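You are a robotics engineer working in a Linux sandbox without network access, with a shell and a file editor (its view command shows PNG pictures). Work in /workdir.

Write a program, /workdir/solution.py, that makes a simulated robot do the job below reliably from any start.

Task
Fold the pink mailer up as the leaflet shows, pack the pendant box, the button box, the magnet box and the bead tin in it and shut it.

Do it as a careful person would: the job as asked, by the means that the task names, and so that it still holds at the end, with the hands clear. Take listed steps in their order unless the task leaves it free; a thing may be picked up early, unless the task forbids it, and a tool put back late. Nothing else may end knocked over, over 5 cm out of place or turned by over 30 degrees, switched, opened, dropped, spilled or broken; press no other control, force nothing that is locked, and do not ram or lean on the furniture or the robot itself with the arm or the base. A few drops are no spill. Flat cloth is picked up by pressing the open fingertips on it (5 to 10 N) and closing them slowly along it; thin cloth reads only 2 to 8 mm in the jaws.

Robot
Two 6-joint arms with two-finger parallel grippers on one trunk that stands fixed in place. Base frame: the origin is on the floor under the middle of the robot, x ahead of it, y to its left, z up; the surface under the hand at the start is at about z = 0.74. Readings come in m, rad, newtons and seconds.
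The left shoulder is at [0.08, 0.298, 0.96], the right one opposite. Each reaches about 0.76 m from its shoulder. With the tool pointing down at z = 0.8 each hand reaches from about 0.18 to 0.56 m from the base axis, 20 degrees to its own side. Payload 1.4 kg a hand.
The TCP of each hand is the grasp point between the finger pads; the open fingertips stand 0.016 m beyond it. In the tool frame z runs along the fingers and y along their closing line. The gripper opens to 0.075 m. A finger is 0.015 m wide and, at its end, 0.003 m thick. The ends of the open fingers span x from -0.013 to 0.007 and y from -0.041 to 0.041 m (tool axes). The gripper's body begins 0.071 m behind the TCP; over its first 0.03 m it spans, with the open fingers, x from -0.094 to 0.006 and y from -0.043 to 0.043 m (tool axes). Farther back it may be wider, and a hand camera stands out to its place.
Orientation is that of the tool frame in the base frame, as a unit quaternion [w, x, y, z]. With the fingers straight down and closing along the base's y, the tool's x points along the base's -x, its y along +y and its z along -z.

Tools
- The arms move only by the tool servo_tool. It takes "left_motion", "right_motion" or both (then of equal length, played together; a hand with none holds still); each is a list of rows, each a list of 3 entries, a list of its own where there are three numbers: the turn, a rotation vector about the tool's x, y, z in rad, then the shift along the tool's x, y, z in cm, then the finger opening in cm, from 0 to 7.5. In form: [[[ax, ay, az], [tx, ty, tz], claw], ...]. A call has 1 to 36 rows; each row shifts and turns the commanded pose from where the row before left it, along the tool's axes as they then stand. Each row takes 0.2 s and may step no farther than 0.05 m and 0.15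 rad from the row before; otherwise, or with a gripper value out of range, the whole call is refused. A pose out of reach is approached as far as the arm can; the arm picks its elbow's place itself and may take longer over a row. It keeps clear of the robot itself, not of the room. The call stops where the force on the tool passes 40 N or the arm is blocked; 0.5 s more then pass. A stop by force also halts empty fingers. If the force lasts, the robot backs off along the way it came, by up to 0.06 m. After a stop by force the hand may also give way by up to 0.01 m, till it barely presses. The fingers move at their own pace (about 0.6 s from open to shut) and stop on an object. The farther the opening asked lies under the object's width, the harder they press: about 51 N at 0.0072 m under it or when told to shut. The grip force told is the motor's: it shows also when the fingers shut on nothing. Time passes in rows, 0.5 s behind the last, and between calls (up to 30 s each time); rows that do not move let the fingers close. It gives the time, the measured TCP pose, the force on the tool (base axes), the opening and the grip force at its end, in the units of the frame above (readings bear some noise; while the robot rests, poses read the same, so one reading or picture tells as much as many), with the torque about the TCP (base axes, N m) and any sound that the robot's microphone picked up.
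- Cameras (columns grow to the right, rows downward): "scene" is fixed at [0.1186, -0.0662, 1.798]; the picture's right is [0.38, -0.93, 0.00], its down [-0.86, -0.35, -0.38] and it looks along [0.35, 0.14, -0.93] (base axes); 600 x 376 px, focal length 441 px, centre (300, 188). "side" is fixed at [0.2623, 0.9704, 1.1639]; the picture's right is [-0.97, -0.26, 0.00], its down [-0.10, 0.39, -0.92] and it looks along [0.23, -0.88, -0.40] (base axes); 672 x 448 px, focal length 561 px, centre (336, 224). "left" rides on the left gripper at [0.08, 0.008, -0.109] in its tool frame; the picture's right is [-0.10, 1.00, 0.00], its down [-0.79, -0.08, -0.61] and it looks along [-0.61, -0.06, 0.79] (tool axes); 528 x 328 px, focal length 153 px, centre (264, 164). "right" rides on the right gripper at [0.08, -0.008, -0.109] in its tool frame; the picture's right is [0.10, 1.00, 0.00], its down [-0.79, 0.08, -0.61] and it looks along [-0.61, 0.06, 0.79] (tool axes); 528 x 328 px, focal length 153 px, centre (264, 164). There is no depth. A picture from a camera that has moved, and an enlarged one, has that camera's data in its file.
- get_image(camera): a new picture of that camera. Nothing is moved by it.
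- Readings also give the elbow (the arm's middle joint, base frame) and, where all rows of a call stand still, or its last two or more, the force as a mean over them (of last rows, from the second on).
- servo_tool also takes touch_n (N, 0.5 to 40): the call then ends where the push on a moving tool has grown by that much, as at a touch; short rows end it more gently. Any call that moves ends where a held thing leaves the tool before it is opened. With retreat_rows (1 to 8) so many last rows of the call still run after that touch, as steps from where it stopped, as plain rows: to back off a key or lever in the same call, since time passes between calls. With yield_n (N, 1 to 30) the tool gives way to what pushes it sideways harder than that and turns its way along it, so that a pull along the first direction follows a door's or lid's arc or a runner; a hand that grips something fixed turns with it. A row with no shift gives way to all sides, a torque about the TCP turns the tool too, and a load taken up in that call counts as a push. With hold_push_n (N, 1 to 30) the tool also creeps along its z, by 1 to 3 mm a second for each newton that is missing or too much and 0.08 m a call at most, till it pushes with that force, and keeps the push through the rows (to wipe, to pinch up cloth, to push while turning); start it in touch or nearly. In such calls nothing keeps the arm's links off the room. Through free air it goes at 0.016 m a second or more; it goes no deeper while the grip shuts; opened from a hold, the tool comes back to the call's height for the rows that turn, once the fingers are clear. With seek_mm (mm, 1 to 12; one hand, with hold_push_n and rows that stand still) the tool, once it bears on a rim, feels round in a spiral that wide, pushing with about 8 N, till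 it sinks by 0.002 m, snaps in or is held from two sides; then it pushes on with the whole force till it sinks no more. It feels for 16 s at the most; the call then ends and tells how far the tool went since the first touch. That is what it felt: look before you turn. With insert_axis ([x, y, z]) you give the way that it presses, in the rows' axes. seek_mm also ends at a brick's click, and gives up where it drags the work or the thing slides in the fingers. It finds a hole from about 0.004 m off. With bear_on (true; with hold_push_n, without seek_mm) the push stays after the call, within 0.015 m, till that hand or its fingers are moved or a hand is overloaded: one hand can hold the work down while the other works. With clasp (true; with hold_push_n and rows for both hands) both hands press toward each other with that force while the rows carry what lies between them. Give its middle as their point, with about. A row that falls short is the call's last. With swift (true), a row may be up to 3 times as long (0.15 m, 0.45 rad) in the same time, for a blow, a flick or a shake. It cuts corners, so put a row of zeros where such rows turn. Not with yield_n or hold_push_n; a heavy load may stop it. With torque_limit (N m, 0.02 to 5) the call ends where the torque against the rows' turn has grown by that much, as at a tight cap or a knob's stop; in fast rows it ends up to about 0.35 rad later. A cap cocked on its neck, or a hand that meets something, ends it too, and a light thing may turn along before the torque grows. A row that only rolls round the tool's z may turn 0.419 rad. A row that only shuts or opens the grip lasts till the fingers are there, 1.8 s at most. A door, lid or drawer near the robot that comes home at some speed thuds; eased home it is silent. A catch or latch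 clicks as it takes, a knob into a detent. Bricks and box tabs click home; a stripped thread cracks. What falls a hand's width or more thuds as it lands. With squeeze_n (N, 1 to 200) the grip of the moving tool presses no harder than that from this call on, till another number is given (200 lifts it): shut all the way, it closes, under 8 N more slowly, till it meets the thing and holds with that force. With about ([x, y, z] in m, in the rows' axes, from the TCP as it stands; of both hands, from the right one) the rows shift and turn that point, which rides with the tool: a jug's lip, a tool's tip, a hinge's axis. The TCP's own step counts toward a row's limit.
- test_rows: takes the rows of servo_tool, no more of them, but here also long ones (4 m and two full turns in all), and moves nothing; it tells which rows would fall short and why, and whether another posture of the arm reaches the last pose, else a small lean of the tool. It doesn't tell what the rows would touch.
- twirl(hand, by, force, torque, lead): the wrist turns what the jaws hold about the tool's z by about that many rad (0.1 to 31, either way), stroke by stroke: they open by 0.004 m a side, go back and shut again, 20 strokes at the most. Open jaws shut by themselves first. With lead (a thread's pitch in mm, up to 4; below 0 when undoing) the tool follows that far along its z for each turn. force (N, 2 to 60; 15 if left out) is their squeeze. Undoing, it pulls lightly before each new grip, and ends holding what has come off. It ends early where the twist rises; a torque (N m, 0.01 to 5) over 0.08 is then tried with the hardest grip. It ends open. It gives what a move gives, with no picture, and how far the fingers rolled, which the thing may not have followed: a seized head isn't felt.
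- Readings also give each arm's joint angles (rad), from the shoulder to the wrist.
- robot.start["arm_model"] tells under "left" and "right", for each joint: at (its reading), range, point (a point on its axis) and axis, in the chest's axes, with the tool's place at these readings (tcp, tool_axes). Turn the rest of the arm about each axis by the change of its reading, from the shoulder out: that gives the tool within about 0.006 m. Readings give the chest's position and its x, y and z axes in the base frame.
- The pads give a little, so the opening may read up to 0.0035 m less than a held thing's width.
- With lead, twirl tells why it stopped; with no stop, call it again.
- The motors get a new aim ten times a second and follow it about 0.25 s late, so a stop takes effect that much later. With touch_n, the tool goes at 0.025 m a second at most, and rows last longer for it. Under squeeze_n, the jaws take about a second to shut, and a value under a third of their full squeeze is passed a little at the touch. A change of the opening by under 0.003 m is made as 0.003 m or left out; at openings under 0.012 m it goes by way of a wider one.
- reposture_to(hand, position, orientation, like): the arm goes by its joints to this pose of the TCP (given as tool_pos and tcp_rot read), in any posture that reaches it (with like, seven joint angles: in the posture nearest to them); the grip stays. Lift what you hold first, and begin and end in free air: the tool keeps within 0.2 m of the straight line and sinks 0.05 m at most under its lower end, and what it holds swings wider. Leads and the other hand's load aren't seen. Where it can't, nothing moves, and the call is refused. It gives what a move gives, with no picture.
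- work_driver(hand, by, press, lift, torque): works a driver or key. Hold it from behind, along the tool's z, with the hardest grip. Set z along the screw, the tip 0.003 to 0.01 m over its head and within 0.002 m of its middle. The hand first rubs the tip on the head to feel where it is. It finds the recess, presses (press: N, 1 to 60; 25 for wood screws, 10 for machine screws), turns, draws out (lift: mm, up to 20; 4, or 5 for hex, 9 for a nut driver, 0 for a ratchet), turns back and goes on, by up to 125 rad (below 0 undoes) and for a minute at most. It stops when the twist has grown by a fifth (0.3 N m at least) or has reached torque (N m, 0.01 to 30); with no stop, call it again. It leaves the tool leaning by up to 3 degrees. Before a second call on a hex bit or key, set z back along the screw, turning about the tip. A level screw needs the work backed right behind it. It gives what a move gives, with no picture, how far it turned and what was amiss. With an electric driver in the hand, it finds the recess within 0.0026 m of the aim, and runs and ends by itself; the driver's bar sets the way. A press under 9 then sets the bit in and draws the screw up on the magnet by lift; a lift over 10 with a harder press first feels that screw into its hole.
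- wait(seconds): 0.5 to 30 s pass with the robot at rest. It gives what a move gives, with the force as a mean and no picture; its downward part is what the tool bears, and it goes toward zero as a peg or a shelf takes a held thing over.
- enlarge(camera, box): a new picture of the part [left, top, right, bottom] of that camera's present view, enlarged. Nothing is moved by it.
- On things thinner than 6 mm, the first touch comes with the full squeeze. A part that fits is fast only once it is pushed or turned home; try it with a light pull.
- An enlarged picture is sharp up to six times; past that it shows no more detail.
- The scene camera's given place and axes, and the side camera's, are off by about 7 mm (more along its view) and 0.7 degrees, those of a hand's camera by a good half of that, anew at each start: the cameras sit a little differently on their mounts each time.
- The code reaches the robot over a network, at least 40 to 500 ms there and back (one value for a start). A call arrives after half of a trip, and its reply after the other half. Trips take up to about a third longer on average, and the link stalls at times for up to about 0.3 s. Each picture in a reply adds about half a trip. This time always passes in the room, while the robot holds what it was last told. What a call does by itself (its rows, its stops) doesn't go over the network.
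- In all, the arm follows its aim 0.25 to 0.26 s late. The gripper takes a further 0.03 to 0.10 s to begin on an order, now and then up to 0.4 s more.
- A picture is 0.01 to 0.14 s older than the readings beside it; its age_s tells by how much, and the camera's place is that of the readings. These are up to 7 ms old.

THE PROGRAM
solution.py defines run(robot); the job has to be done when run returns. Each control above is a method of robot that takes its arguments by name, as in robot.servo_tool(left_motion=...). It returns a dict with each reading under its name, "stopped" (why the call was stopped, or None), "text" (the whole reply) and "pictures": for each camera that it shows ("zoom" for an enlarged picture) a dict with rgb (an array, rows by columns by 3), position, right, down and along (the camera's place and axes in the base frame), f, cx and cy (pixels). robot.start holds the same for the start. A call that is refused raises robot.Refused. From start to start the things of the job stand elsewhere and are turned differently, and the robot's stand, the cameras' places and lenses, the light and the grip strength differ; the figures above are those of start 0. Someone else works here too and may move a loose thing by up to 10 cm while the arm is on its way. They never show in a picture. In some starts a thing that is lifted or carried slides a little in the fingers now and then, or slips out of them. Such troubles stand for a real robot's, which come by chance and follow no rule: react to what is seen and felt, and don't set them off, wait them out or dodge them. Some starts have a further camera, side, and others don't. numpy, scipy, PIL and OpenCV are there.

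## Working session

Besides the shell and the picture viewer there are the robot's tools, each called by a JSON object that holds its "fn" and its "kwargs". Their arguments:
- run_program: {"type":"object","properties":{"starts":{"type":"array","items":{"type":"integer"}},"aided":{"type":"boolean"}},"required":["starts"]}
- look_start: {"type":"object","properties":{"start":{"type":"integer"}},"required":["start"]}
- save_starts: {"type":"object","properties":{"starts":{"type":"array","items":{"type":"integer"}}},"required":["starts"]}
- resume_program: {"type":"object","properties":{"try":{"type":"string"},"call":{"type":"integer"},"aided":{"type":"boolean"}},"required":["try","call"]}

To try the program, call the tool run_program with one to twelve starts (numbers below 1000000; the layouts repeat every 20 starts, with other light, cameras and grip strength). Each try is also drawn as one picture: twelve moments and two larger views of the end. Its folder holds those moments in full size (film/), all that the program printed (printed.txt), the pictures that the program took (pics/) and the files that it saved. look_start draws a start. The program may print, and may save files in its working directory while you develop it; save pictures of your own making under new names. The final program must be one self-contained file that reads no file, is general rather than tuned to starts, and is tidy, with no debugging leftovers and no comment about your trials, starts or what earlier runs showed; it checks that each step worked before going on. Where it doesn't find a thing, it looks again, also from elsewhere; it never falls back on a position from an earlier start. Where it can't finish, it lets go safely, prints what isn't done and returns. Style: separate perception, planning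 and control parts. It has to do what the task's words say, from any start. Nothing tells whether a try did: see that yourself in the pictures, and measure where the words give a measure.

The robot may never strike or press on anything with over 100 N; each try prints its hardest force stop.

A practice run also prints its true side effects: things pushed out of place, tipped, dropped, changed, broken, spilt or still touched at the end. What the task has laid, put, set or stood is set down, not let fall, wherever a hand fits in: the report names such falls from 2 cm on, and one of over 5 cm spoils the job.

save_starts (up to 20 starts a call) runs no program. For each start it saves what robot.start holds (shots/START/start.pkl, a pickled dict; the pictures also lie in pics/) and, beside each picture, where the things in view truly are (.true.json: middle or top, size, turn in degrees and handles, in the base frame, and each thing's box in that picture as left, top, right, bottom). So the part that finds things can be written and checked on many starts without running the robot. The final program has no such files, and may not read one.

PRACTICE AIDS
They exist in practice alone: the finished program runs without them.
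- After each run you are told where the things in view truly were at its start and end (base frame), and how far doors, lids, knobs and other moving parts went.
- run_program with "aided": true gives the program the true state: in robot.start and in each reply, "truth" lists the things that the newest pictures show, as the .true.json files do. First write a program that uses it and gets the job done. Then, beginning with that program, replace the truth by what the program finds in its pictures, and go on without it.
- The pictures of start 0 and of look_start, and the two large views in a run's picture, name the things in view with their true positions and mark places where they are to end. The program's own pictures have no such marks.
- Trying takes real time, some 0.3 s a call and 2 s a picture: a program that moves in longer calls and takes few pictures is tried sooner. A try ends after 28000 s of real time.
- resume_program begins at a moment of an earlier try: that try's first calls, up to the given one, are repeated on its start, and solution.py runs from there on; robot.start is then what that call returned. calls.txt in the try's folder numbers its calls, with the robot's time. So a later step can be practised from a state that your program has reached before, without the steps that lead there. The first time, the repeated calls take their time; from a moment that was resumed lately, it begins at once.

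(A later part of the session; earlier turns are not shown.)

```bash
cd /workdir && cat src/50_moves.py src/35_plan.py
```

```text
FOLDING_PLACE, PACKING_PLACE = 430.0, 415.0  # how far ahead the mailer is held once its walls stand


class Moves:
    """The moves that several steps share. Places and directions are given in the mailer's frame."""

    def __init__(self, robot):
        self.arms = Arms(robot)
        self.eyes = Eyes(self.arms)
        self.box = self.table = self.clear = None
        self.items, self.doubts = {}, []
        self.locked = []  # the panels of the finished side walls
        self.busy = set()  # the hands that hold or press the mailer
        self.holder = self.held = self.held_at = None  # the hand that keeps it in place, its pose, and where it grips

    def exerting(self, hand, pose, force, finger=0):
        return loaded(hand, pose, self.box.direction(force), finger)

    def step_aside(self, poses):
        """Takes hands to poses in free air. If that is stopped, each goes alone and more slowly."""
        if poses and self.arms.move({hand: [pose] for hand, pose in poses.items()}, may_stop=True):
            for hand, pose in poses.items():
                self.arms.go(hand, pose, speed=100, spin=20, may_stop=True)

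    def look(self, *doubtful):
        """Takes the free hands aside and looks at the mailer. If it doesn't show, both hands let go and look from elsewhere."""
        for lookout in (None, None) + LOOKOUTS:
            free = [hand for hand in HANDS if hand not in self.busy]
            self.step_aside({hand: over_table(hand, *lookout) if lookout else at_rest(self.box, hand) for hand in free})
            box = self.eyes.follow(self.box, doubtful, self.locked, free)
            if box:
                self.box = box
                self.held_at = self.holder and box.local(self.arms.tip(self.holder))
                return
            self.withdraw(*self.busy)
        raise Failure("lost sight of the mailer")

    def achieve(self, panel, good, enough, step, *arguments):
        """Repeats a step till the cameras show its fold at a good angle. At the last try, enough will do."""
        for _ in range(3):
            if self.box.folds[panel] >= good:
                return
            self.attempt(step, *arguments)
            self.look(panel)
        if self.box.folds[panel] < enough:
            raise Failure("the %s stays at %.0f degrees" % (panel, self.box.folds[panel]))

    def attempt(self, step, *arguments):
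        """Tells whether a step went through. If not, both hands draw back."""
        try:
            step(*arguments)
            return True
        except Failure as failure:
            print("Drawing back:", failure)
            self.withdraw(*HANDS)
            return False

    def withdraw(self, *hands):
        """Opens the fingers and draws them back along their own way, whatever they touch. The hand that holds goes last."""
        for hand in sorted(hands, key=lambda hand: (hand == self.holder, hand in self.busy)):
            pose = self.arms.pose(hand)
            w = max(pose.w, 36) if hand in self.busy else pose.w
            for way in ([backed(pose, 2, w)], [backed(pose, 70, w)], [shifted(backed(pose, 75, w), 50 * UP)]):
                self.arms.go(hand, *way, speed=100, may_stop=True)
                say(self, "withdrew", hand)
            self.release(hand)

    def release(self, hand):
        self.busy.discard(hand)
        if hand == self.holder:
            self.holder = None

    def pin(self, hand, x, y, lean, forward=0, force=(0, 0, -24), above=80):
        """Presses the card to the table with shut fingers."""
        pose = pinning(self.box, hand, x, y, lean, forward)
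        self.arms.go(hand, shifted(pose, above * UP), shifted(pose, 12 * UP))
        self.arms.go(hand, pose, self.exerting(hand, pose, force), speed=60)
        say(self, "pin", hand)

    def grip(self, hand, pose, w=44.0, depth=50.0):
        """Comes in along the open fingers and shuts them on the card."""
        self.arms.go(hand, shifted(backed(pose, depth + 5, w), 40 * UP), backed(pose, depth, w), backed(pose, 0, w))
        self.busy.add(hand)
        self.arms.go(hand, pose, squeeze_n=FULL_SQUEEZE)
        say(self, "gripped", hand)
        self.check_grip(hand)

    def check_grip(self, hand):
        log("   w %.1f" % self.arms.as_read(hand).w)
        if not 0.5 < self.arms.as_read(hand).w < 13:
            raise Failure("the %s hand has no hold of the card" % hand)

    def let_go(self, hand, w=36.0, depth=45.0):
        pose = self.arms.pose(hand)
        self.arms.go(hand, backed(pose, 0, w))
        self.arms.go(hand, backed(pose, depth, w), shifted(backed(pose, depth + 5, w), 45 * UP))
        self.release(hand)

    def lift_off(self, *hands, height=110):
        poses = {hand: self.arms.pose(hand)._replace(w=self.arms.aim(hand).w) for hand in hands}
        self.arms.move({hand: [shifted(pose, 3 * UP), shifted(pose, height * UP)] for hand, pose in poses.items()})
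        self.busy -= set(hands)

    def hold(self, hand, x=FOLDING_PLACE):
        """Holds the mailer in place by a finished side wall, or else by the front wall."""
        def grasp(box):
            return on_side_wall(box, hand, 0, 12, 46) if hand + " outer" in self.locked else on_front_wall(box, hand)

        if self.holder != hand:
            self.grip(hand, grasp(self.box))
            if self.holder:
                self.let_go(self.holder)
            self.holder, self.held_at = hand, None
        goal = in_place(self.box, x)
        if not is_near(self.box, goal, 12, 3):
            self.arms.go(hand, grasp(goal), speed=100)
            self.box, self.held_at = goal, None
        if self.held_at is None:
            self.held = self.arms.aim(hand)
            self.look()

    def track(self):
        """The mailer goes with the hand that holds it."""
        self.box.origin[:2] += (self.arms.tip(self.holder) - self.box.world(self.held_at))[:2]

    def against_hold(self, hand, poses, forces, finger=0, **options):
        """Takes a hand through poses in which it exerts these forces, while the other hand bears them."""
        forces = np.broadcast_to(forces, (len(poses), 3))
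        self.arms.move({hand: [self.exerting(hand, pose, force, finger) for pose, force in zip(poses, forces)],
                        self.holder: [self.exerting(self.holder, self.held, -force) for force in forces]}, **options)

    def slide(self, goal, press=6.0):
        """Drags the flat blank to a new place with a fingertip of each hand."""
        arms, start = self.arms, self.box
        steps = 2 + int(max(abs(wrap(goal.yaw - start.yaw)) / 12, np.linalg.norm(goal.origin - start.origin) / 45))
        stages = slide_stages(start, goal, steps)
        spots = {hand: finger_spot(hand, stages, self.table.front) for hand in HANDS}
        ways = {hand: [Pose(stage.world(spots[hand]), axes((0.1, 0.33 * s, -1), (-1, 0, 0)), 0.0) for stage in stages]
                for hand, s in SIDE.items()}
        ways = {hand: [shifted(pose, -pose.R @ FINGERTIP) for pose in way] for hand, way in ways.items()}
        arms.move({hand: [shifted(way[0], 100 * UP), shifted(way[0], 12 * UP)] for hand, way in ways.items()})
        bias = {hand: 0 * UP for hand in HANDS}
        for _ in range(4):
            arms.move({hand: [loaded(hand, shifted(way[0], bias[hand]), -press / 2 * UP)] for hand, way in ways.items()}, speed=50)
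            say(self, "slide down", *HANDS)
            bias = {hand: bias[hand] - (2.5 if arms.force(hand)[2] < 3 else 0) * UP for hand in HANDS}
            if min(arms.force(hand)[2] for hand in HANDS) >= 3:
                break
        bias = {hand: bias[hand] - 1.5 * UP for hand in HANDS}
        for k in list(range(1, steps)) + [steps - 1] * 2:
            misses = {hand: (fingertip(way[k]) - arms.tip(hand)) * (1, 1, 0) for hand, way in ways.items()}
            if k == steps - 1 and max(map(np.linalg.norm, misses.values())) < 4:
                break
            poses = {}
            for hand, way in ways.items():
                bias[hand] = bias[hand] + np.clip((arms.force(hand)[2] - press - 2) / 3.5, -2, 2) * UP
                poses[hand] = [loaded(hand, shifted(way[k], bias[hand] + 2 * UP), press * (0.7 * unit(way[k].p - way[k - 1].p) - UP))]
            arms.move(poses, speed=100)
            for hand, way in ways.items():
                bias[hand] = bias[hand] + np.clip(0.7 * (fingertip(way[k]) - arms.tip(hand)), -10, 10) * (1, 1, 0)
            self.box = stages[k]
            say(self, "slid", *HANDS)
        self.box = stages[-1]
        self.lift_off(*HANDS)


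# ----------------------------------------------------------------------------
# Planning: where a hand has to be, for a mailer in a given state. Places and
# directions are written in the mailer's frame.
# ----------------------------------------------------------------------------

FRONTWARD = (0, -1, 0)


def offset(box, pose, by, w=None):
    return shifted(pose, box.direction(by), w)


def backed(pose, distance, w=None):
    """The pose drawn back along the fingers."""
    return shifted(pose, -distance * pose.R[:, 2], w)


def at_rest(box, hand):
    """Beside the mailer, where the hand's camera sees all of it."""
    return over_table(hand, max(box.origin[0] - 60, 320), 280, 185, 20, 15, 10)._replace(w=0.0)


def in_place(box, x):
    """The mailer square in front of the robot, with its lid away."""
    return Mailer((x, 0, TABLE), -90, box.folds)


def is_near(box, goal, shift, swing):
    return np.linalg.norm(box.origin - goal.origin) < shift and abs(wrap(box.yaw - goal.yaw)) < swing


def pinning(box, hand, x, y, lean, forward):
    """Shut fingers on the flat card, leaning toward the hand's own side."""
    return box.tool((x, y, BOARD), (-SIDE[hand] * tan(lean), tan(forward), -1), FRONTWARD)


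def on_handle(box, w=0.0, slope=0.0):
    """The left hand astride the creased inner wall, with the blank raised by slope about its right end."""
    raised = box.folded({"left inner": max(box.folds["left inner"], 30)})
    pose = raised.tool((-216, 24, BOARD / 2), (1, 0, 0), FRONTWARD, w, panel="left inner")
    return moved(nudge(np.r_[0, 0, 0, box.direction((0, slope, 0))], box.world((INNER_EDGE, 0, 0))), pose)


def on_ear(box, wall, angle, bend, w=0.0, lower=None):
    """The right hand astride an ear that is bent against its wall. lower: the gap to the finger beneath."""
    side, skew, y = (1, 15, 88) if wall == "back" else (-1, 28, 98)
    ear = f"right {wall} ear"
    tip = (101, side * y, BOARD / 2 + (0 if lower is None else w / 2 - lower))
    return box.folded({wall: angle, ear: bend}).tool(tip, (-cos(skew), -side * sin(skew), 0), FRONTWARD, w, panel=ear)


def behind_back_wall(box, a):
    """The right hand's shut fingers behind the lid, and from 130 degrees on behind the wall itself."""
    r = np.interp(a, (100, 118, 132), (198, 150, 66))
    gap = max(4.5, 27 * cos(a) + 6 * sin(a))
    tip = (np.interp(a, (70, 100), (30, -10)), FRONT + r * cos(a) + gap * sin(a), max(BOARD / 2 + r * sin(a) - gap * cos(a), 10))
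    return box.tool(tip, (np.interp(a, (100, 135), (-1, -0.6)), np.interp(a, (90, 125, 145), (0.25, -0.35, -0.25)), -0.7), FRONTWARD)


def height_over_wall(box, wall, a, point):
    """How far a point lies outside the middle of a wall that is folded by a."""
    return BOARD / 2 - apply(np.linalg.inv(box.folded({wall: a}).panel_frames()[wall]), point)[2]


def against_wing(box, hand, a, way):
    """Shut fingers against a flat wing, with the back wall at a: behind it (way 1) or in front of it (way -1)."""
    s, gap = SIDE[hand], 8 if way > 0 else -5
    return box.tool((s * 112, FRONT + 134 * cos(a) + gap * sin(a), 134 * sin(a) - gap * cos(a)), (-s, 0.15, -0.6), -UP)


def before_front_wall(box, a, tilt=30.0):
    """The right hand's shut fingers against the front wall: its edge rides up their flank, then their tip pushes."""
    if a < 90 - tilt:
        y, z = -FRONT - WALL * cos(a) + 22 * sin(tilt) - 8 * cos(tilt), WALL * sin(a) - 22 * cos(tilt) - 8 * sin(tilt)
    else:
        r = np.interp(a, (70, 100), (56, 65))
        y, z = -FRONT - r * cos(a) - 4.5 * sin(a), BOARD / 2 + r * sin(a) - 4.5 * cos(a)
    return box.tool((-45, y, max(z, 8)), (-0.25, tan(tilt), -1), (1, 0, 0))


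def on_front_wall(box, hand, w=0.0, a=88.0, x=62.0, lean=30.0):
    """A hand astride the upright front wall."""
    s = SIDE[hand]
    return box.folded({"front": a}).tool((s * x, -RIM + 34, BOARD / 2), (-s * sin(lean), cos(lean), 0), (s, 0, 0), w, panel="front")


def ear_point(box, hand, wall, a, gap, height):
    """A point just outside an ear that is folded by a, in the mailer's frame."""
    ear = f"{hand} {wall} ear"
    flat = (SIDE[hand] * (EAR_FOLD + 35), (FRONT + height) * (1 if wall == "back" else -1), BOARD / 2 - gap)
    return box.local(apply(box.folded({ear: a}).panel_frames()[ear], flat))


def under_wing(box, hand, a, gap=6.0):
    """Shut fingers that come in from the side, below the lid's wing, to start a back ear."""
    s, swing, pitch = SIDE[hand], np.interp(a, (0, 50, 100), (0, 12, 35)), np.interp(box.folds[hand + " inner"], (36, 52), (46, 51))
    return box.tool(ear_point(box, hand, "back", a, gap, 14), (-s * cos(swing), sin(swing), -tan(pitch)), (-s * sin(swing), -cos(swing), 0))


def outside_ear(box, hand, wall, a, gap=0.0):
    """Shut fingers that come from above and push an ear round."""
    s = SIDE[hand]
    forward = 24 if wall == "back" else np.interp(a, (0, 140), (14, -4))
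    tip = ear_point(box, hand, wall, a, gap + np.interp(a, (0, 90, 150), (5, 7, 5)), 13 if wall == "back" else 18)
    return box.tool(tip, (-s * tan(38), tan(forward), -1), (s, 0, 0))


def with_side(box, hand, outer, fold):
    """The mailer with an outer wall raised, and the two folds above it bent by fold in all."""
    top = np.interp(fold, (35, 100, 180), (0, 25, 90))
    return box.folded({hand + " outer": outer, hand + " top": top, hand + " inner": fold - top})


def on_inner(box, hand, outer, fold, w=0.0):
    """A hand astride the free edge of an inner wall."""
    s = SIDE[hand]
    return with_side(box, hand, outer, fold).tool((s * 216, -12, BOARD / 2), (-s, 0.36, 0), FRONTWARD, w, panel=hand + " inner")


def scooping(box, hand, outer):
    """An open hand with one fingertip on the outer wall. The other finger turns the inner wall over."""
    s = SIDE[hand]
    lean, forward, w, y = (np.interp(outer, (45, 90), values) for values in ((58, 27), (10, 27), (62, 67), (-10, 4)))
    tip = (s * (SIDE_FOLD + 56 * cos(outer) + 3 * sin(outer)), y, BOARD / 2 + 56 * sin(outer) - 3 * cos(outer))
    return box.tool(tip, (-s * tan(lean), tan(forward) / cos(lean), -1), FRONTWARD, w, -s)


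def squeezing(box, hand, fold):
    """One finger on the upright outer wall, the other on the inner wall as that comes down."""
    s, lean = SIDE[hand], np.interp(fold, (90, 110, 180), (25, 22, 0))
    flat = (s * (INNER_FOLD + 54), 9, -np.interp(fold, (90, 160), (2.5, 0)))
    tip = box.local(apply(with_side(box, hand, 90, fold).panel_frames()[hand + " inner"], flat))
    return box.tool(tip, (-s * tan(lean), tan(29), -1), FRONTWARD, (SIDE_FOLD + 2 - s * tip[0]) / cos(lean), s)


def on_side_wall(box, hand, w=0.0, y=-8.0, forward=26.0, z=38.0):
    """A hand astride a finished side wall."""
    return box.tool((SIDE[hand] * EAR_FOLD, y, z), (0, tan(forward), -1), FRONTWARD, w)


def over_side_wall(box, hand, w, z, roll=0.0):
    """A hand astride a rolled side wall, leaning so that its palm can bear on the top. roll turns the fingertips outward."""
    s = SIDE[hand]
    return moved(nudge(np.r_[0, 0, 0, box.direction((0, -s * roll, 0))], box.world((s * EAR_FOLD, 0, 81))), on_side_wall(box, hand, w, 13, 32, z))


def on_tuck(box, hand, w=0.0):
    """A hand astride a corner of the tuck flap."""
    s, lean = SIDE[hand], max(72 - box.folds["back"] - box.folds["lid"] - box.folds["tuck"], 0)
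    tip, pointing, camera = (s * 40, TUCK_FOLD + 42, BOARD / 2), (-s * cos(20), -sin(20) * cos(lean), -sin(20) * sin(lean)), (0, -cos(lean), -sin(lean))
    return box.tool(tip, pointing, camera, w, panel="tuck")


def round_wing(box, hand, a, behind=0.0):
    """One finger behind the lid, the other on a wing that is folded by a."""
    s, reach, gap = SIDE[hand], 46, np.interp(a, (0, 90, 160), (4.5, 2.5, 1.5))
    out, ahead = reach * cos(a) + gap * sin(a), BOARD / 2 + reach * sin(a) - gap * cos(a)
    return box.tool((s * (WING_FOLD + out), 184, ahead - behind), (-s, -0.45, 0), (0, -1, 0), max(ahead + 1, 0), s, panel="lid")


def on_rim(box, hand):
    """Shut fingers on top of a side wall, clear of the lid and its wings."""
    s = SIDE[hand]
    return box.tool((s * 78.5, -18, 81), (-s * tan(33), tan(15), -1), FRONTWARD)


def over_ridge(box, hand, tilt, gap=0.0):
    """One finger on the tuck flap and the other behind the lid."""
    s, frames = SIDE[hand], box.panel_frames()
    front = box.local(apply(frames["tuck"], (s * 25, TUCK_FOLD + 46, -1 - gap)))
    to_lid = np.linalg.inv(frames["lid"]) @ box.frame()
    w = -(apply(to_lid, front)[2] + 1 + gap) / (to_lid[2, :3] @ vec(0, cos(tilt), sin(tilt)))
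    return box.tool(front, (-s * tan(32), sin(tilt), -cos(tilt)), (s, 0, 0), np.clip(w, 40, 74), s)


def on_lid(box, hand, lid, back=34.0):
    """The rear finger on the lid, which is folded by so much, this far from the tuck's fold."""
    s, tilt, w = SIDE[hand], np.interp(lid, (62, 70, 90), (27, 12, -8)), np.interp(lid, (62, 70), (56, 74))
    tip = box.local(apply(with_lid(box, lid, 90).panel_frames()["lid"], (s * 25, TUCK_FOLD - back, -1)))
    return box.tool(tip, (-s * tan(32), sin(tilt), -cos(tilt)), (s, 0, 0), w, -s)


def with_lid(box, lid, tuck):
    return box.folded({"back": 89, "lid": lid, "tuck": tuck})


# ---- the things to pack. These places are in the base frame.

LEAN = 26.0  # with which the wedge of the fingers fits between the front wall and the lid
HOVER = 50.0
LOOKOUTS = ((230, 500, 200, 0, 0, 30), (260, 110, 150, 25, 0, 70), (420, 460, 170, 0, 10, 0))


def over_table(hand, x, y, z, lean, forward, roll):
    """An open hand, y to its own side and z over the table, that leans to that side and has its camera rolled to it."""
    s = SIDE[hand]
    return Pose(vec(x, -s * y, TABLE + z), axes((tan(forward), s * tan(lean), -1), (-cos(roll), -s * sin(roll), 0)), 75.0)


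def on_item(xy, heading, lean, z=TABLE + 3.5, w=75.0):
    """A hand that points down and toward the heading, with its fingertips either side of an item."""
    ahead = vec(cos(heading), sin(heading), 0)
    R = axes(ahead * sin(lean) - UP * cos(lean), -ahead)
    return Pose(vec(*xy, z) - R @ FINGERTIP, R, w)


def bearing(hand, xy):
    return np.degrees(np.arctan2(*(xy - shoulder(hand)[:2])[::-1]))


def touches(box, hand, pose, margin=8.0):
    """Whether a hand that comes down to this pose would meet the mailer's raised panels."""
    edges = outline_points(box.panel_frames())
    edges = edges[edges[:, 2] > TABLE + 10]
    points = (np.concatenate([edges - z * UP for z in range(0, 100, 20)]) - pose.p) @ pose.R
    hulls = [ConvexHull(piece).equations for piece in gripper_solids(hand, pose.w)]
    return any(((points @ hull[:, :3].T + hull[:, 3]).max(1) < margin).any() for hull in hulls)


def grasps(hand, item, others, leans):
    """The ways to take an item, as heading, lean and width, the handiest first."""
    outward, ways = bearing(hand, item.xy), []
    for k in range(12 if item.name == "bead tin" else 4):
        heading = wrap(outward + 30 * k if item.name == "bead tin" else item.yaw + 90 * k)
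        width = ITEMS[item.name][1 - k % 2]
        for lean in leans:
            pose = on_item(item.xy, heading, lean)
            leeway = min(joints_for(hand, shifted(pose, z * UP))[1] for z in (0, HOVER))
            gap = min([np.linalg.norm(fingertip(pose, finger)[:2] - other.xy) for finger in (1, -1) for other in others] + [50])
            if leeway > 3:
                cost = abs(wrap(heading - outward)) / 45 + (width - 44) / 16 + abs(lean - LEAN) / 15 + max(13 - leeway, 0) / 5 + (50 - gap) / 4
                ways.append((cost, heading, lean, width))
    return [way[1:] for way in sorted(ways)]


def into_box(box, hand, level, depth):
    """The way of a hand from beside the mailer to just over the stack. Its fingertips are depth above the item's underside."""
    s, top = SIDE[hand], BOARD + level * ITEM_HEIGHT
    places = ((s * 175, -25, 28), (s * 150, -25, WALL + 26), (0, -20, WALL + 26), (0, 0, WALL + 20), (0, 0, max(top + 10, 30)))
    return [on_item(box.world(place)[:2], box.yaw + 90, LEAN, TABLE + place[2] + depth, 0) for place in places]


def slide_stages(start, goal, count):
    """The flat blank on its way, turning about its hub."""
    stages = []
    for share in np.linspace(0, 1, count):
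        yaw = start.yaw + share * wrap(goal.yaw - start.yaw)
        hub = start.world(HUB) + share * (goal.world(HUB) - start.world(HUB))
        stages.append(Mailer(hub - turn(yaw * UP) @ HUB, yaw, start.folds))
    return stages


def next_stroke(box, goal):
    """As far toward the goal as the hands can turn the blank at one go."""
    swing = wrap(goal.yaw - box.yaw)
    yaw = box.yaw + swing / np.ceil(abs(swing) / 50 + 1e-6)
    return Mailer(goal.world(HUB) - turn(yaw * UP) @ HUB, yaw, box.folds)


def finger_spot(hand, stages, edge):
    """The point of the blank by which a hand best drags it through these stages."""
    grid = np.stack(np.meshgrid(np.arange(-230, 231, 10.0), np.arange(-120, 291, 10.0)), -1).reshape(-1, 2)
    spots = vec(*[(*p, BOARD) for p in grid if any(cv2.pointPolygonTest(panel.outline.astype(np.float32), tuple(p), True) > 11 for panel in PANELS.values())])
    places = np.array([stage.world(spots) for stage in stages])
    ideal = np.array([(min(stage.world(HUB)[0], 400), stage.world(HUB)[1] - 150 * SIDE[hand]) for stage in stages])
    awkward = np.linalg.norm(places[..., :2] - ideal[:, None], axis=-1) + 4 * np.maximum(max(edge + 30, 280) - places[..., 0], 0)
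    return spots[awkward.max(0).argmin()]


def clearance(table, box, goal):
    """For each cell of the map, its distance from where the mailer passes or the hands work on it."""
    used = (np.abs(table.y) < 315).astype(np.uint8)
    for _ in range(4):
        for stage in slide_stages(box, next_stroke(box, goal), 12):
            for corners in stage.corners():
                cv2.fillPoly(used, [np.transpose(table.cells(corners[:, :2])[::-1]).astype(np.int32)], 1)
        box = stage
    return ndimage.distance_transform_edt(used == 0) * table.cell


def parking_spot(table, clear, hand, others):
    """A bare place at the hand's side, out of the mailer's way."""
    def distance(xy):
        return np.linalg.norm(table.places - xy, axis=-1)

    bare = table.shown & ~table.taken | np.any([distance(spot) < 50 for spot in table.spots], 0)
    room = np.min([ndimage.distance_transform_edt(bare) * table.cell - 50, clear - 60] + [distance(other.xy) - 105 for other in others], 0)
    return table.places[np.unravel_index((distance((440, -380 * SIDE[hand])) + 10 * np.maximum(-room, 0)).argmin(), room.shape)]
```

```bash
cd /workdir && cat src/40_arms.py src/80_job.py src/90_run.py; cat dev/exp1.py; cat dev/devx.py
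```

```text
# ----------------------------------------------------------------------------
# Control
# ----------------------------------------------------------------------------

ROW_TIME, ROW_SHIFT, ROW_TURN, CALL_ROWS = 0.2, 48.0, 8.3, 36
ITEM_SQUEEZE, FULL_SQUEEZE = 25, 200


def as_rows(way):
    return [[np.radians(turn_between(a.R, b.R)).tolist(), (a.R.T @ (b.p - a.p) / 10).tolist(), float(np.clip(b.w / 10, 0, 7.5))]
            for a, b in zip(way, way[1:])]


class Arms:
    """Moves the hands through poses. These are true poses, as far as the arms' errors are known."""

    def __init__(self, robot):
        self.robot, self.reading, self.heard = robot, robot.start, ""
        self.errors = {hand: np.zeros(9) for hand in HANDS}
        self.told = {hand: self.as_read(hand) for hand in HANDS}

    def call(self, name, **arguments):
        try:
            reply = getattr(self.robot, name)(**arguments)
        except self.robot.Refused as refusal:
            raise Failure("the robot refused a call: %s" % refusal)
        if "left_tool_pos" in reply:
            self.reading = reply
        self.heard += " ".join(re.findall(r"heard: .*", reply["text"]))
        return reply

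    def as_read(self, hand):
        w, x, y, z = self.reading[hand + "_tcp_rot"]
        return Pose(1000 * vec(*self.reading[hand + "_tool_pos"]), Rotation.from_quat([x, y, z, w]).as_matrix(),
                    1000 * self.reading[hand + "_grip_width"])

    def to_true(self, hand, pose):
        return moved(misreading(hand, joints_for(hand, pose)[0], self.errors[hand]), pose)

    def to_told(self, hand, pose):
        errors = self.errors[hand]
        q = joints_for(hand, shifted(pose, -errors[:3]))[0] - errors[3:]
        return within_joints(hand, moved(np.linalg.inv(misreading(hand, q, errors)), pose))

    def pose(self, hand):
        return self.to_true(hand, self.as_read(hand))

    def aim(self, hand):
        return self.to_true(hand, self.told[hand])

    def tip(self, hand, finger=0):
        return fingertip(self.pose(hand), finger)

    def force(self, hand):
        return vec(*self.reading[hand + "_contact_force"])

    def lag(self, hand):
        """From where the fingertip is to where it was told to be."""
        return fingertip(self.aim(hand)) - self.tip(hand)

    def wait(self, seconds):
        self.call("wait", seconds=seconds)

    def move(self, ways, speed=200.0, spin=40.0, carrying=False, may_stop=False, **options):
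        """Takes each hand through its list of poses, in step. Gives the reason of a stop, which fails unless it may stop.

        The robot stops when a thing leaves the fingers. Unless they are carrying it, the move then goes on."""
        count = max(map(len, ways.values()))
        ahead = [{hand: self.to_told(hand, way[min(i, len(way) - 1)]) for hand, way in ways.items()} for i in range(count)]
        for _ in range(30):
            rows = [{hand: self.told[hand] for hand in ways}]
            for goal in ahead:
                legs = {hand: (rows[-1][hand], goal[hand]) for hand in ways}
                count = max(max(np.linalg.norm(b.p - a.p) / min(speed * ROW_TIME, ROW_SHIFT),
                                np.linalg.norm(turn_between(a.R, b.R)) / min(spin * ROW_TIME, ROW_TURN)) for a, b in legs.values())
                count = max(1, int(np.ceil(count - 1e-3)))
                rows += [{hand: between(a, b, (k + 1) / count) for hand, (a, b) in legs.items()} for k in range(count)]
            stopped, last = self.play(rows[:CALL_ROWS + 1], options)
            ahead = rows[last + (not stopped):]
            if not ahead or stopped and (carrying or "left the tool" not in stopped):
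                break
        if stopped and not may_stop:
            raise Failure("a move was stopped: " + stopped)
        return stopped

    def play(self, rows, options):
        """One call. Gives the reason of a stop, and the last row that was begun."""
        ways = {hand: [row[hand] for row in rows] for hand in rows[0]}
        reply = self.call("servo_tool", **{hand + "_motion": as_rows(way) for hand, way in ways.items()}, **options)
        short = re.search(r"hand out of reach.*", reply["text"])
        stopped = reply["stopped"] or (short and short.group(0))
        row = re.search(r"row (\d+)", stopped or "")
        last = min(int(row.group(1)), len(rows) - 1) if row else len(rows) - 1
        for hand in set(HANDS) - set(ways) if reply["stopped"] else ():  # a stop also resets the command of a hand at rest
            self.told[hand] = self.as_read(hand)._replace(w=self.told[hand].w)
        for hand, way in ways.items():
            a, b, now = way[last - 1], way[last], self.as_read(hand)
            step = b.p - a.p
            if "now the measured one" in (stopped or "") or hand + " hand out of reach" in reply["text"]:
                self.told[hand] = now._replace(w=b.w)
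            elif stopped and step @ step > 1e-6:
                self.told[hand] = b._replace(p=a.p + step * ((now.p - a.p) @ step) / (step @ step))
            else:
                self.told[hand] = b
        return stopped, last

    def can_go(self, hand, *poses):
        """Whether the arm would get through these poses, by the robot's own test."""
        way = [self.told[hand]] + [self.to_told(hand, pose) for pose in poses]
        way = way[:1] + [between(a, b, share) for a, b in zip(way, way[1:]) for share in (0.25, 0.5, 0.75, 1)]
        return "fall short" not in self.call("test_rows", **{hand + "_motion": as_rows(way)})["text"]

    def go(self, hand, *poses, **options):
        return self.move({hand: list(poses)}, **options)

    def shift(self, hand, by, w=None, **options):
        return self.go(hand, shifted(self.aim(hand), by, w), **options)

    def settle(self, hand, pose, finger=0, rounds=2, limit=12.0, **options):
        """Adds to the command what the arm gives under its load, so that the fingertip gets to the pose."""
        for _ in range(rounds):
            miss = fingertip(pose, finger) - self.tip(hand, finger)
            if np.linalg.norm(miss) < 1.5:
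                break
            self.shift(hand, miss * min(1.0, limit / np.linalg.norm(miss)), speed=60, **options)


class Job(Closing):
    def survey(self):
        """Looks at the flat blank from several postures, which shows the errors of arms and cameras."""
        stations = ((330, 300, 170, 5, 0, 0), (420, 250, 90, 35, 10, 0), (300, 130, 110, 5, 25, 70), (450, 130, 120, 15, 0, 80),
                    (320, 200, 70, 20, 15, 20))
        for station in stations:
            self.step_aside({hand: over_table(hand, *station) for hand in HANDS})
            self.box = self.eyes.find_flat(self.box) or self.box
        if not self.box:
            raise Failure("could not find the blank")

    def first_place(self):
        """Where the flat blank is worked on: on the table, and short of what stands behind."""
        return Mailer((min(max(335, self.table.front + 50), self.table.back - 318), 0, TABLE), -90)

    def clear_table(self):
        self.find_items(*ITEMS)
        log("table", self.table.front, self.table.back)
        self.clear = clearance(self.table, self.box, self.first_place())
        for name in ITEMS:
            if self.clear[self.table.cells(self.items[name].xy)] < 50:
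                self.park(name)

    def place_blank(self):
        goal = self.first_place()
        for _ in range(9):
            self.step_aside({hand: at_rest(goal, hand) for hand in HANDS})
            box = self.eyes.find_flat(self.box)
            if box:
                self.box = box
            else:
                self.look()
            if np.linalg.norm(self.box.origin - goal.origin) < 10 and abs(wrap(self.box.yaw - goal.yaw)) < 3:
                return
            self.slide(next_stroke(self.box, goal))
        raise Failure("could not slide the blank into place")

    def lay_out(self):
        self.place_blank()
        self.survey()

    def fill(self):
        self.hold("left", PACKING_PLACE)
        self.let_go("left")
        self.look()
        self.pack()

    def steps(self):
        return [("find the blank", self.survey),
                ("make room for it", self.clear_table),
                ("slide it into place", self.lay_out),
                ("raise the front and back walls", self.raise_walls),
                ("fold the left ears in", lambda: self.fold_ears("left")),
                ("roll and lock the left wall", lambda: self.build_side("left")),
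                ("fold the right ears in", lambda: self.fold_ears("right")),
                ("roll and lock the right wall", lambda: self.build_side("right")),
                ("pack the four things", self.fill),
                ("bend the lid's flaps", self.bend_flaps),
                ("shut the lid", self.shut)]


def run(robot):
    job = Job(robot)
    steps = job.steps()
    try:
        while steps:
            steps[0][1]()
            del steps[0]
    except Failure as failure:
        print("Giving up:", failure)
        job.withdraw(*HANDS)
    for doubt in job.doubts:
        print("Not certain:", doubt)
    print("Not done: " + "; ".join(name for name, _ in steps) if steps else "The mailer is folded, packed and shut.")
def lock_side(self, hand):
    self.hold(OTHER[hand])
    arms, box, s = self.arms, self.box, SIDE[hand]
    def pressing(z, force, drag, roll, w):
        return loaded(hand, over_side_wall(box, hand, w, z, roll), box.direction((-s * drag, 0, -force)), point=PALM)
    arms.heard = ""
    self.roll_side(hand)
    self.busy.add(hand)
    def do(tag, *a, **k):
        arms.go(hand, pressing(*a), speed=40, may_stop=True, **k); say(self, "press %s %s" % (tag, a), hand)
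    do("touch", 16, 2, 2, 2, 16)
    do("open", 15, 2, 6, 2, 27)
    do("b", 9, 2, 6, 2, 27)
    do("c", 9, 8, 6, 2, 27)
    arms.wait(2)
    do("up", 21, 0, 3, 2, 27)
    do("in", 20, 0, 0, 6, 16)
    do("sq", 20, 0, 0, 6, 0, squeeze_n=3)
    arms.wait(0.5)
    for z,f in ((15,2),(12,2),(9,2),(9,8),(9,14)):
        do("p", z, f, 1, 6, 0)
        if "click" in arms.heard: break
    raise Exception("done")
Job.lock_side=lock_side

# ---- development aids
import os, sys, glob, pickle, builtins, time
np.set_printoptions(precision=1,suppress=True,linewidth=220)
def log(*a):
    if os.environ.get('DRY'): builtins.print(*a); return
    with open('log.txt','a') as f: builtins.print(*a,file=f)
def print(*a):
    if not os.environ.get('DRY'): log('PRINT',*a)
    builtins.print(*a)
def startno():
    m=re.search(r'start(\d+)',os.getcwd()); return int(m.group(1)) if m else int(os.environ.get('START',16))
TN={'front wall':'front','back wall':'back','lid':'lid','tuck flap':'tuck'}
for _h in HANDS: TN.update({_h+' front ear':_h+' front ear',_h+' back ear':_h+' back ear',_h+' lid wing':_h+' wing',_h+' outer wall':_h+' outer',_h+' wall top':_h+' top',_h+' inner wall':_h+' inner'})
def short(n): return {'base':'BASE','front':'FW','back':'BW','lid':'LID','tuck':'TK'}.get(n) or ''.join(w[0] for w in n.split()).upper()
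class Spy:
    """wraps the robot: keeps truth, counts calls, records"""
    def __init__(s,robot):
        s.r=robot; s.start=robot.start; s.Refused=robot.Refused; s.n=0; s.things={}; s.fresh={}; s.rec=[]; s.note(robot.start); s.last=robot.start
    def note(s,r):
        if r.get('truth'):
            s.fresh={t['name']:t for t in r['truth']}; s.things.update(s.fresh)
    def folds(s,fresh=True): return {TN[n[12:]]:t['now'] for n,t in (s.fresh if fresh else s.things).items() if 'now' in t and n[12:] in TN}
    def __getattr__(s,name):
        def f(**k):
            r=getattr(s.r,name)(**k); s.n+=1; s.note(r)
            if 'time' in r: s.last=r
            extra=[l for l in r['text'].split('\n') if l and not re.match(r'(time|left_|right_|chest|left joints|right joints|stops so far|picture|camera)',l) and 'changed by as much' not in l]
            if extra and name not in('get_image','enlarge','test_rows'): log('   [%d]'%s.n,' / '.join(extra)[:260])
            return r
        return f
def truth(s):
    """true base pose in my frame"""
    m=s.fresh.get('pink mailer')
    if not m: return None
    G=s.__dict__.get('gauge',np.eye(4)); return apply(G,np.array(m['centre'])*1000),m['yaw']+np.degrees(np.arctan2(G[1,0],G[0,0])),m['tilt']
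def say(job,tag,*hands):
    if os.environ.get('DRY'): return
    s=job.arms.robot; a=job.arms; o='%d t%.0f %s'%(s.n,a.reading['time'],tag); b=job.box; M=b.frame()[:3,:3]
    I=lambda v:','.join('%d'%x for x in np.round(v))
    for h in hands:
        f=0
        if isinstance(h,tuple): h,f=h
        p=a.pose(h); o+=' |%s %s lag %s F %s'%(h[0],I(b.local(fingertip(p,f))),I(a.lag(h)@M),I(a.force(h)@M))+(' w%.0f'%p.w if p.w>2 else '')
        if h==hands[0] and re.match('rolled|closed$|press|eased',tag):
            att=lambda R:(lambda Q:'%.1f,%.0f,%.0f'%(np.degrees(np.arctan2(SIDE[h]*Q[0,2],-Q[2,2])),np.degrees(np.arctan2(Q[1,2],-Q[2,2])),np.degrees(np.arctan(SIDE[h]*Q[1,1]/Q[0,1]))))(M.T@R)
            o+=' att %s told %s palm %s'%(att(p.R),att(a.aim(h).R),I(b.local(p.p+p.R@PALM)))
    m=truth(s)
    if m:
        d=b.local(m[0]); dy=wrap(m[1]-b.yaw)
        if np.abs(d[:2]).max()>1.5 or abs(dy)>.6 or m[2]: o+=' |box %s %+.0f t%s'%(I(d),dy,m[2])
    seen=s.__dict__.setdefault('said',{}); ch={n:v for n,v in s.folds().items() if abs(v-seen.get(n,0))>1.5}; seen.update(ch)
    log(o,'|',' '.join('%s=%.0f'%(short(n),v) for n,v in ch.items()))
def seen(eyes,fit,guess=None,doubtful=(),fixed=()):
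    s=eyes.arms.robot; m=s.fresh.get('pink mailer'); b=fit.box; o='   see %d (%.0f,%.0f,%.1f) sc %.2f'%(s.n,*b.origin[:2],b.yaw,fit.score())
    if m and 'scene' in [n[0] for n in fit.names]:
        s.gauge=b.frame()@np.linalg.inv(Mailer((m['centre'][0]*1000,m['centre'][1]*1000,TABLE),m['yaw']).frame())
    elif m: t=truth(s); o+=' miss %s %.1f'%(b.local(t[0])[:2],wrap(t[1]-b.yaw))
    T=s.folds(False)
    o+=' '+' '.join('%s=%.0f/%.0f'%(short(n),v,T.get(n,0)) for n,v in b.folds.items() if n in doubtful or abs(v-T.get(n,0))>4)
    log(o)
    s.looks=s.__dict__.get('looks',0)+1
    pickle.dump(dict(views=[dict(rgb=v.rgb.astype(np.uint8),f=v.f,centre=v.centre,given=v.given,name=v.name,pose=v.pose and tuple(v.pose),hidden=np.packbits(v.hidden)) for v in fit.views],errors=fit.known,
        doubtful=doubtful,fixed=fixed,start=((guess or fit.start).origin,(guess or fit.start).yaw,(guess or fit.start).folds),truth=truth(s),folds=T,things=s.things,gauge=s.__dict__.get('gauge')),open('see_%03d.pkl'%s.n,'wb'))
def seen_item(eyes,view,fits):
    s=eyes.arms.robot; b=max(fits,key=lambda i:i.score); t=s.fresh.get(b.name) or s.things.get(b.name); o='   item %d %s %s (%.0f,%.0f,%.0f) '%(s.n,view.name,b.name[:3],*b.xy,b.yaw)+' '.join('%.2f'%f.score for f in fits)
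    if t:
        G=s.__dict__.get('gauge',np.eye(4)); c=apply(G,np.array(t['centre'])*1000); o+=' miss %s'%(c[:2]-b.xy)
        if b.name!='bead tin': o+=' %.0f'%wrap(t['yaw']+np.degrees(np.arctan2(G[1,0],G[0,0]))-b.yaw,90)
    log(o); v=view
    pickle.dump(dict(views=[dict(rgb=v.rgb.astype(np.uint8),f=v.f,centre=v.centre,given=v.given,name=v.name,pose=v.pose and tuple(v.pose),hidden=np.packbits(v.hidden))],errors=eyes.errors,start=((0,0,0),0),fits=[tuple(f) for f in fits],things=s.things,gauge=s.__dict__.get('gauge')),open('item_%03d.pkl'%s.n,'wb'))
def tipped(job,a): job.tipped=a
def moving(job,*names): job.moving=names
def snap(job,X=(0,0,50),size=450,cam='side'):
    s=job.arms.robot
    if os.environ.get('DRY'): return s.snap(job)
    if 'cams' not in s.__dict__: s.cams=dict(s.start['pictures'])
    if cam not in s.cams or cam in HANDS: 
        try: s.cams[cam]=s.get_image(camera=cam)['pictures'][cam]
        except s.Refused: return snap(job,X,size,'scene')
        if cam in HANDS: return
    p=s.cams[cam]; d=job.box.world(X)/1000-p['position']; z=d@p['along']; H,W=p['rgb'].shape[:2]
    u=np.array([p['cx']+p['f']*(d@p['right'])/z,p['cy']+p['f']*(d@p['down'])/z]); hh=min(H/2,size/2000*p['f']/z); hw=hh*W/H
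    u=np.clip(u,[hw,hh],[W-hw,H-hh]); s.enlarge(camera=cam,box=[int(u[0]-hw),int(u[1]-hh),int(u[0]+hw),int(u[1]+hh)])
def checkpoint(job,tag):
    s=job.arms.robot
    if os.environ.get('DRY'): log('== ',tag); return
    st=dict(tag=tag,n=s.n,time=s.last['time'],told={h:tuple(v) for h,v in job.arms.told.items()},errors=job.arms.errors,doubt=job.eyes.doubt,gauge=s.__dict__.get('gauge'),whole={k:{**v.__dict__,'pose':v.pose and tuple(v.pose),'rgb':0,'pink':0,'colour':0} for k,v in job.eyes.whole.items()},table=job.table and job.table.__dict__,items={k:tuple(v) for k,v in job.items.items()},box=job.box and (job.box.origin,job.box.yaw,job.box.folds),things=s.things,said=s.__dict__.get('said',{}),
            cams={k:v for k,v in s.__dict__.get('cams',s.start['pictures']).items() if k in('side','scene')},extra={k:v for k,v in job.__dict__.items() if k in('clear','held_at','doubts','locked','busy','holder')},held=tuple(job.__dict__.get('held') or ()))
    pickle.dump(st,open('ck_%03d_%s_t%.2f.pkl'%(s.n,tag,st['time']),'wb')); log('== checkpoint',tag,'call',s.n,'t%.0f'%st['time'])
def revive(c,d):
    o=c.__new__(c); o.__dict__.update(d); return o
def begin(robot):
    s=Spy(robot); t=robot.start['time']
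    if t<1: return Job(s),None
    run=open('/workdir/dev/from').read().split()[0]
    f=min(sorted(glob.glob('/workdir/runs/%s_start%d/ck_*.pkl'%(run,startno()))),key=lambda f:abs(float(f.rsplit('_t',1)[1][:-4])-t))
    st=pickle.load(open(f,'rb')); assert abs(st['time']-t)<8,(st['time'],t)
    if 'left_tool_pos' not in s.start: s.start={**s.start,**robot.wait(seconds=.5)}; st['n']+=1
    job=Job.__new__(Job); a=job.arms=Arms(s); a.errors=st['errors']; a.told={h:Pose(*v) for h,v in st['told'].items()}
    e=job.eyes=Eyes.__new__(Eyes); e.arms=a; e.errors=a.errors; e.doubt=st['doubt']; e.whole={k:revive(View,{**v,'pose':v['pose'] and Pose(*v['pose'])}) for k,v in st['whole'].items()}; job.table=st['table'] and revive(TableMap,st['table']); job.items={k:Item(*v) for k,v in st['items'].items()}
    job.box=Mailer(*st['box']); s.things={**st['things'],**s.things}; s.said=st['said']; s.cams=st['cams']; s.n=st['n']; s.gauge=st['gauge']; job.__dict__.update(st['extra']); job.held=st.get('held') and Pose(*st['held'])
    log('resumed at',st['tag'],st['n']); return job,st['tag']
def stages(job,at,steps):
    att=job.attempt
    def attempt(step,*a):
        checkpoint(job,'%s-%s%d'%(job.stage,step.__name__.replace('_',''),job.arms.robot.n)); return att(step,*a)
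    job.attempt=attempt; at=at and at.split('-')[0]
    names=[n for n,f in steps]; stop=open('/workdir/dev/stop').read().strip() if not os.environ.get('DRY') else ''
    for n,f in steps[names.index(at) if at else 0:]:
        try:
            job.stage=n; checkpoint(job,n)
            if n==stop or f is None: return
            f()
        except Exception as e:
            import traceback; log('FAILURE',repr(e),[(x.name,x.lineno) for x in traceback.extract_tb(e.__traceback__)[-4:]]); return
    checkpoint(job,'end')
def loadsee(f):
    d=pickle.load(open(f,'rb')); V=[]
    for x in d['views']:
        v=View(dict(rgb=x['rgb'],f=x['f'],cx=x['centre'][0],cy=x['centre'][1],right=x['given'][:3,0],down=x['given'][:3,1],along=x['given'][:3,2],position=x['given'][:3,3]/1000),x['name'],x['pose'] and Pose(*x['pose']))
        v.hidden=np.unpackbits(x['hidden'])[:v.hidden.size].reshape(v.hidden.shape); v.camera=v.placed(d['errors']); V.append(v)
    d['views']=V; d['start']=Mailer(*d['start']); return d
def overlay(view,box,scale=1):
    img=np.ascontiguousarray(np.clip(view.rgb,0,255).astype(np.uint8)[...,::-1]); img[view.hidden>0]=img[view.hidden>0]*.6+np.array([60,0,0])
    img=cv2.resize(img,None,fx=scale,fy=scale,interpolation=cv2.INTER_CUBIC)
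    i,px,n,d=pink_borders(view,box)
    if len(i):
        o,w=find_steps(view,px,n,np.clip(2.5*d,2.5,80))
        for p,oo,ww,dd in zip(px,o,w,d): cv2.circle(img,tuple(((p*scale-.5)*16).astype(int)),20,(0,255,0) if ww>.4 and abs(oo)<1.8*np.hypot(.5,.8*dd) else (255,0,0),-1,cv2.LINE_AA,4)
    return img
def loadpic(f):
    import json; from PIL import Image
    d=json.load(open(f[:-4]+'.json')); d['rgb']=np.array(Image.open(f).convert('RGB')); return d
def sheet(ims,cols,out='/workdir/pics/m.png'):
    H=max(i.shape[0] for i in ims); W=max(i.shape[1] for i in ims); ims=[np.pad(i,((0,H-i.shape[0]),(0,W-i.shape[1]),(0,0))) for i in ims]; ims+=[ims[0]*0]*(-len(ims)%cols)
    cv2.imwrite(out,np.vstack([np.hstack(ims[i:i+cols]) for i in range(0,len(ims),cols)]))
```

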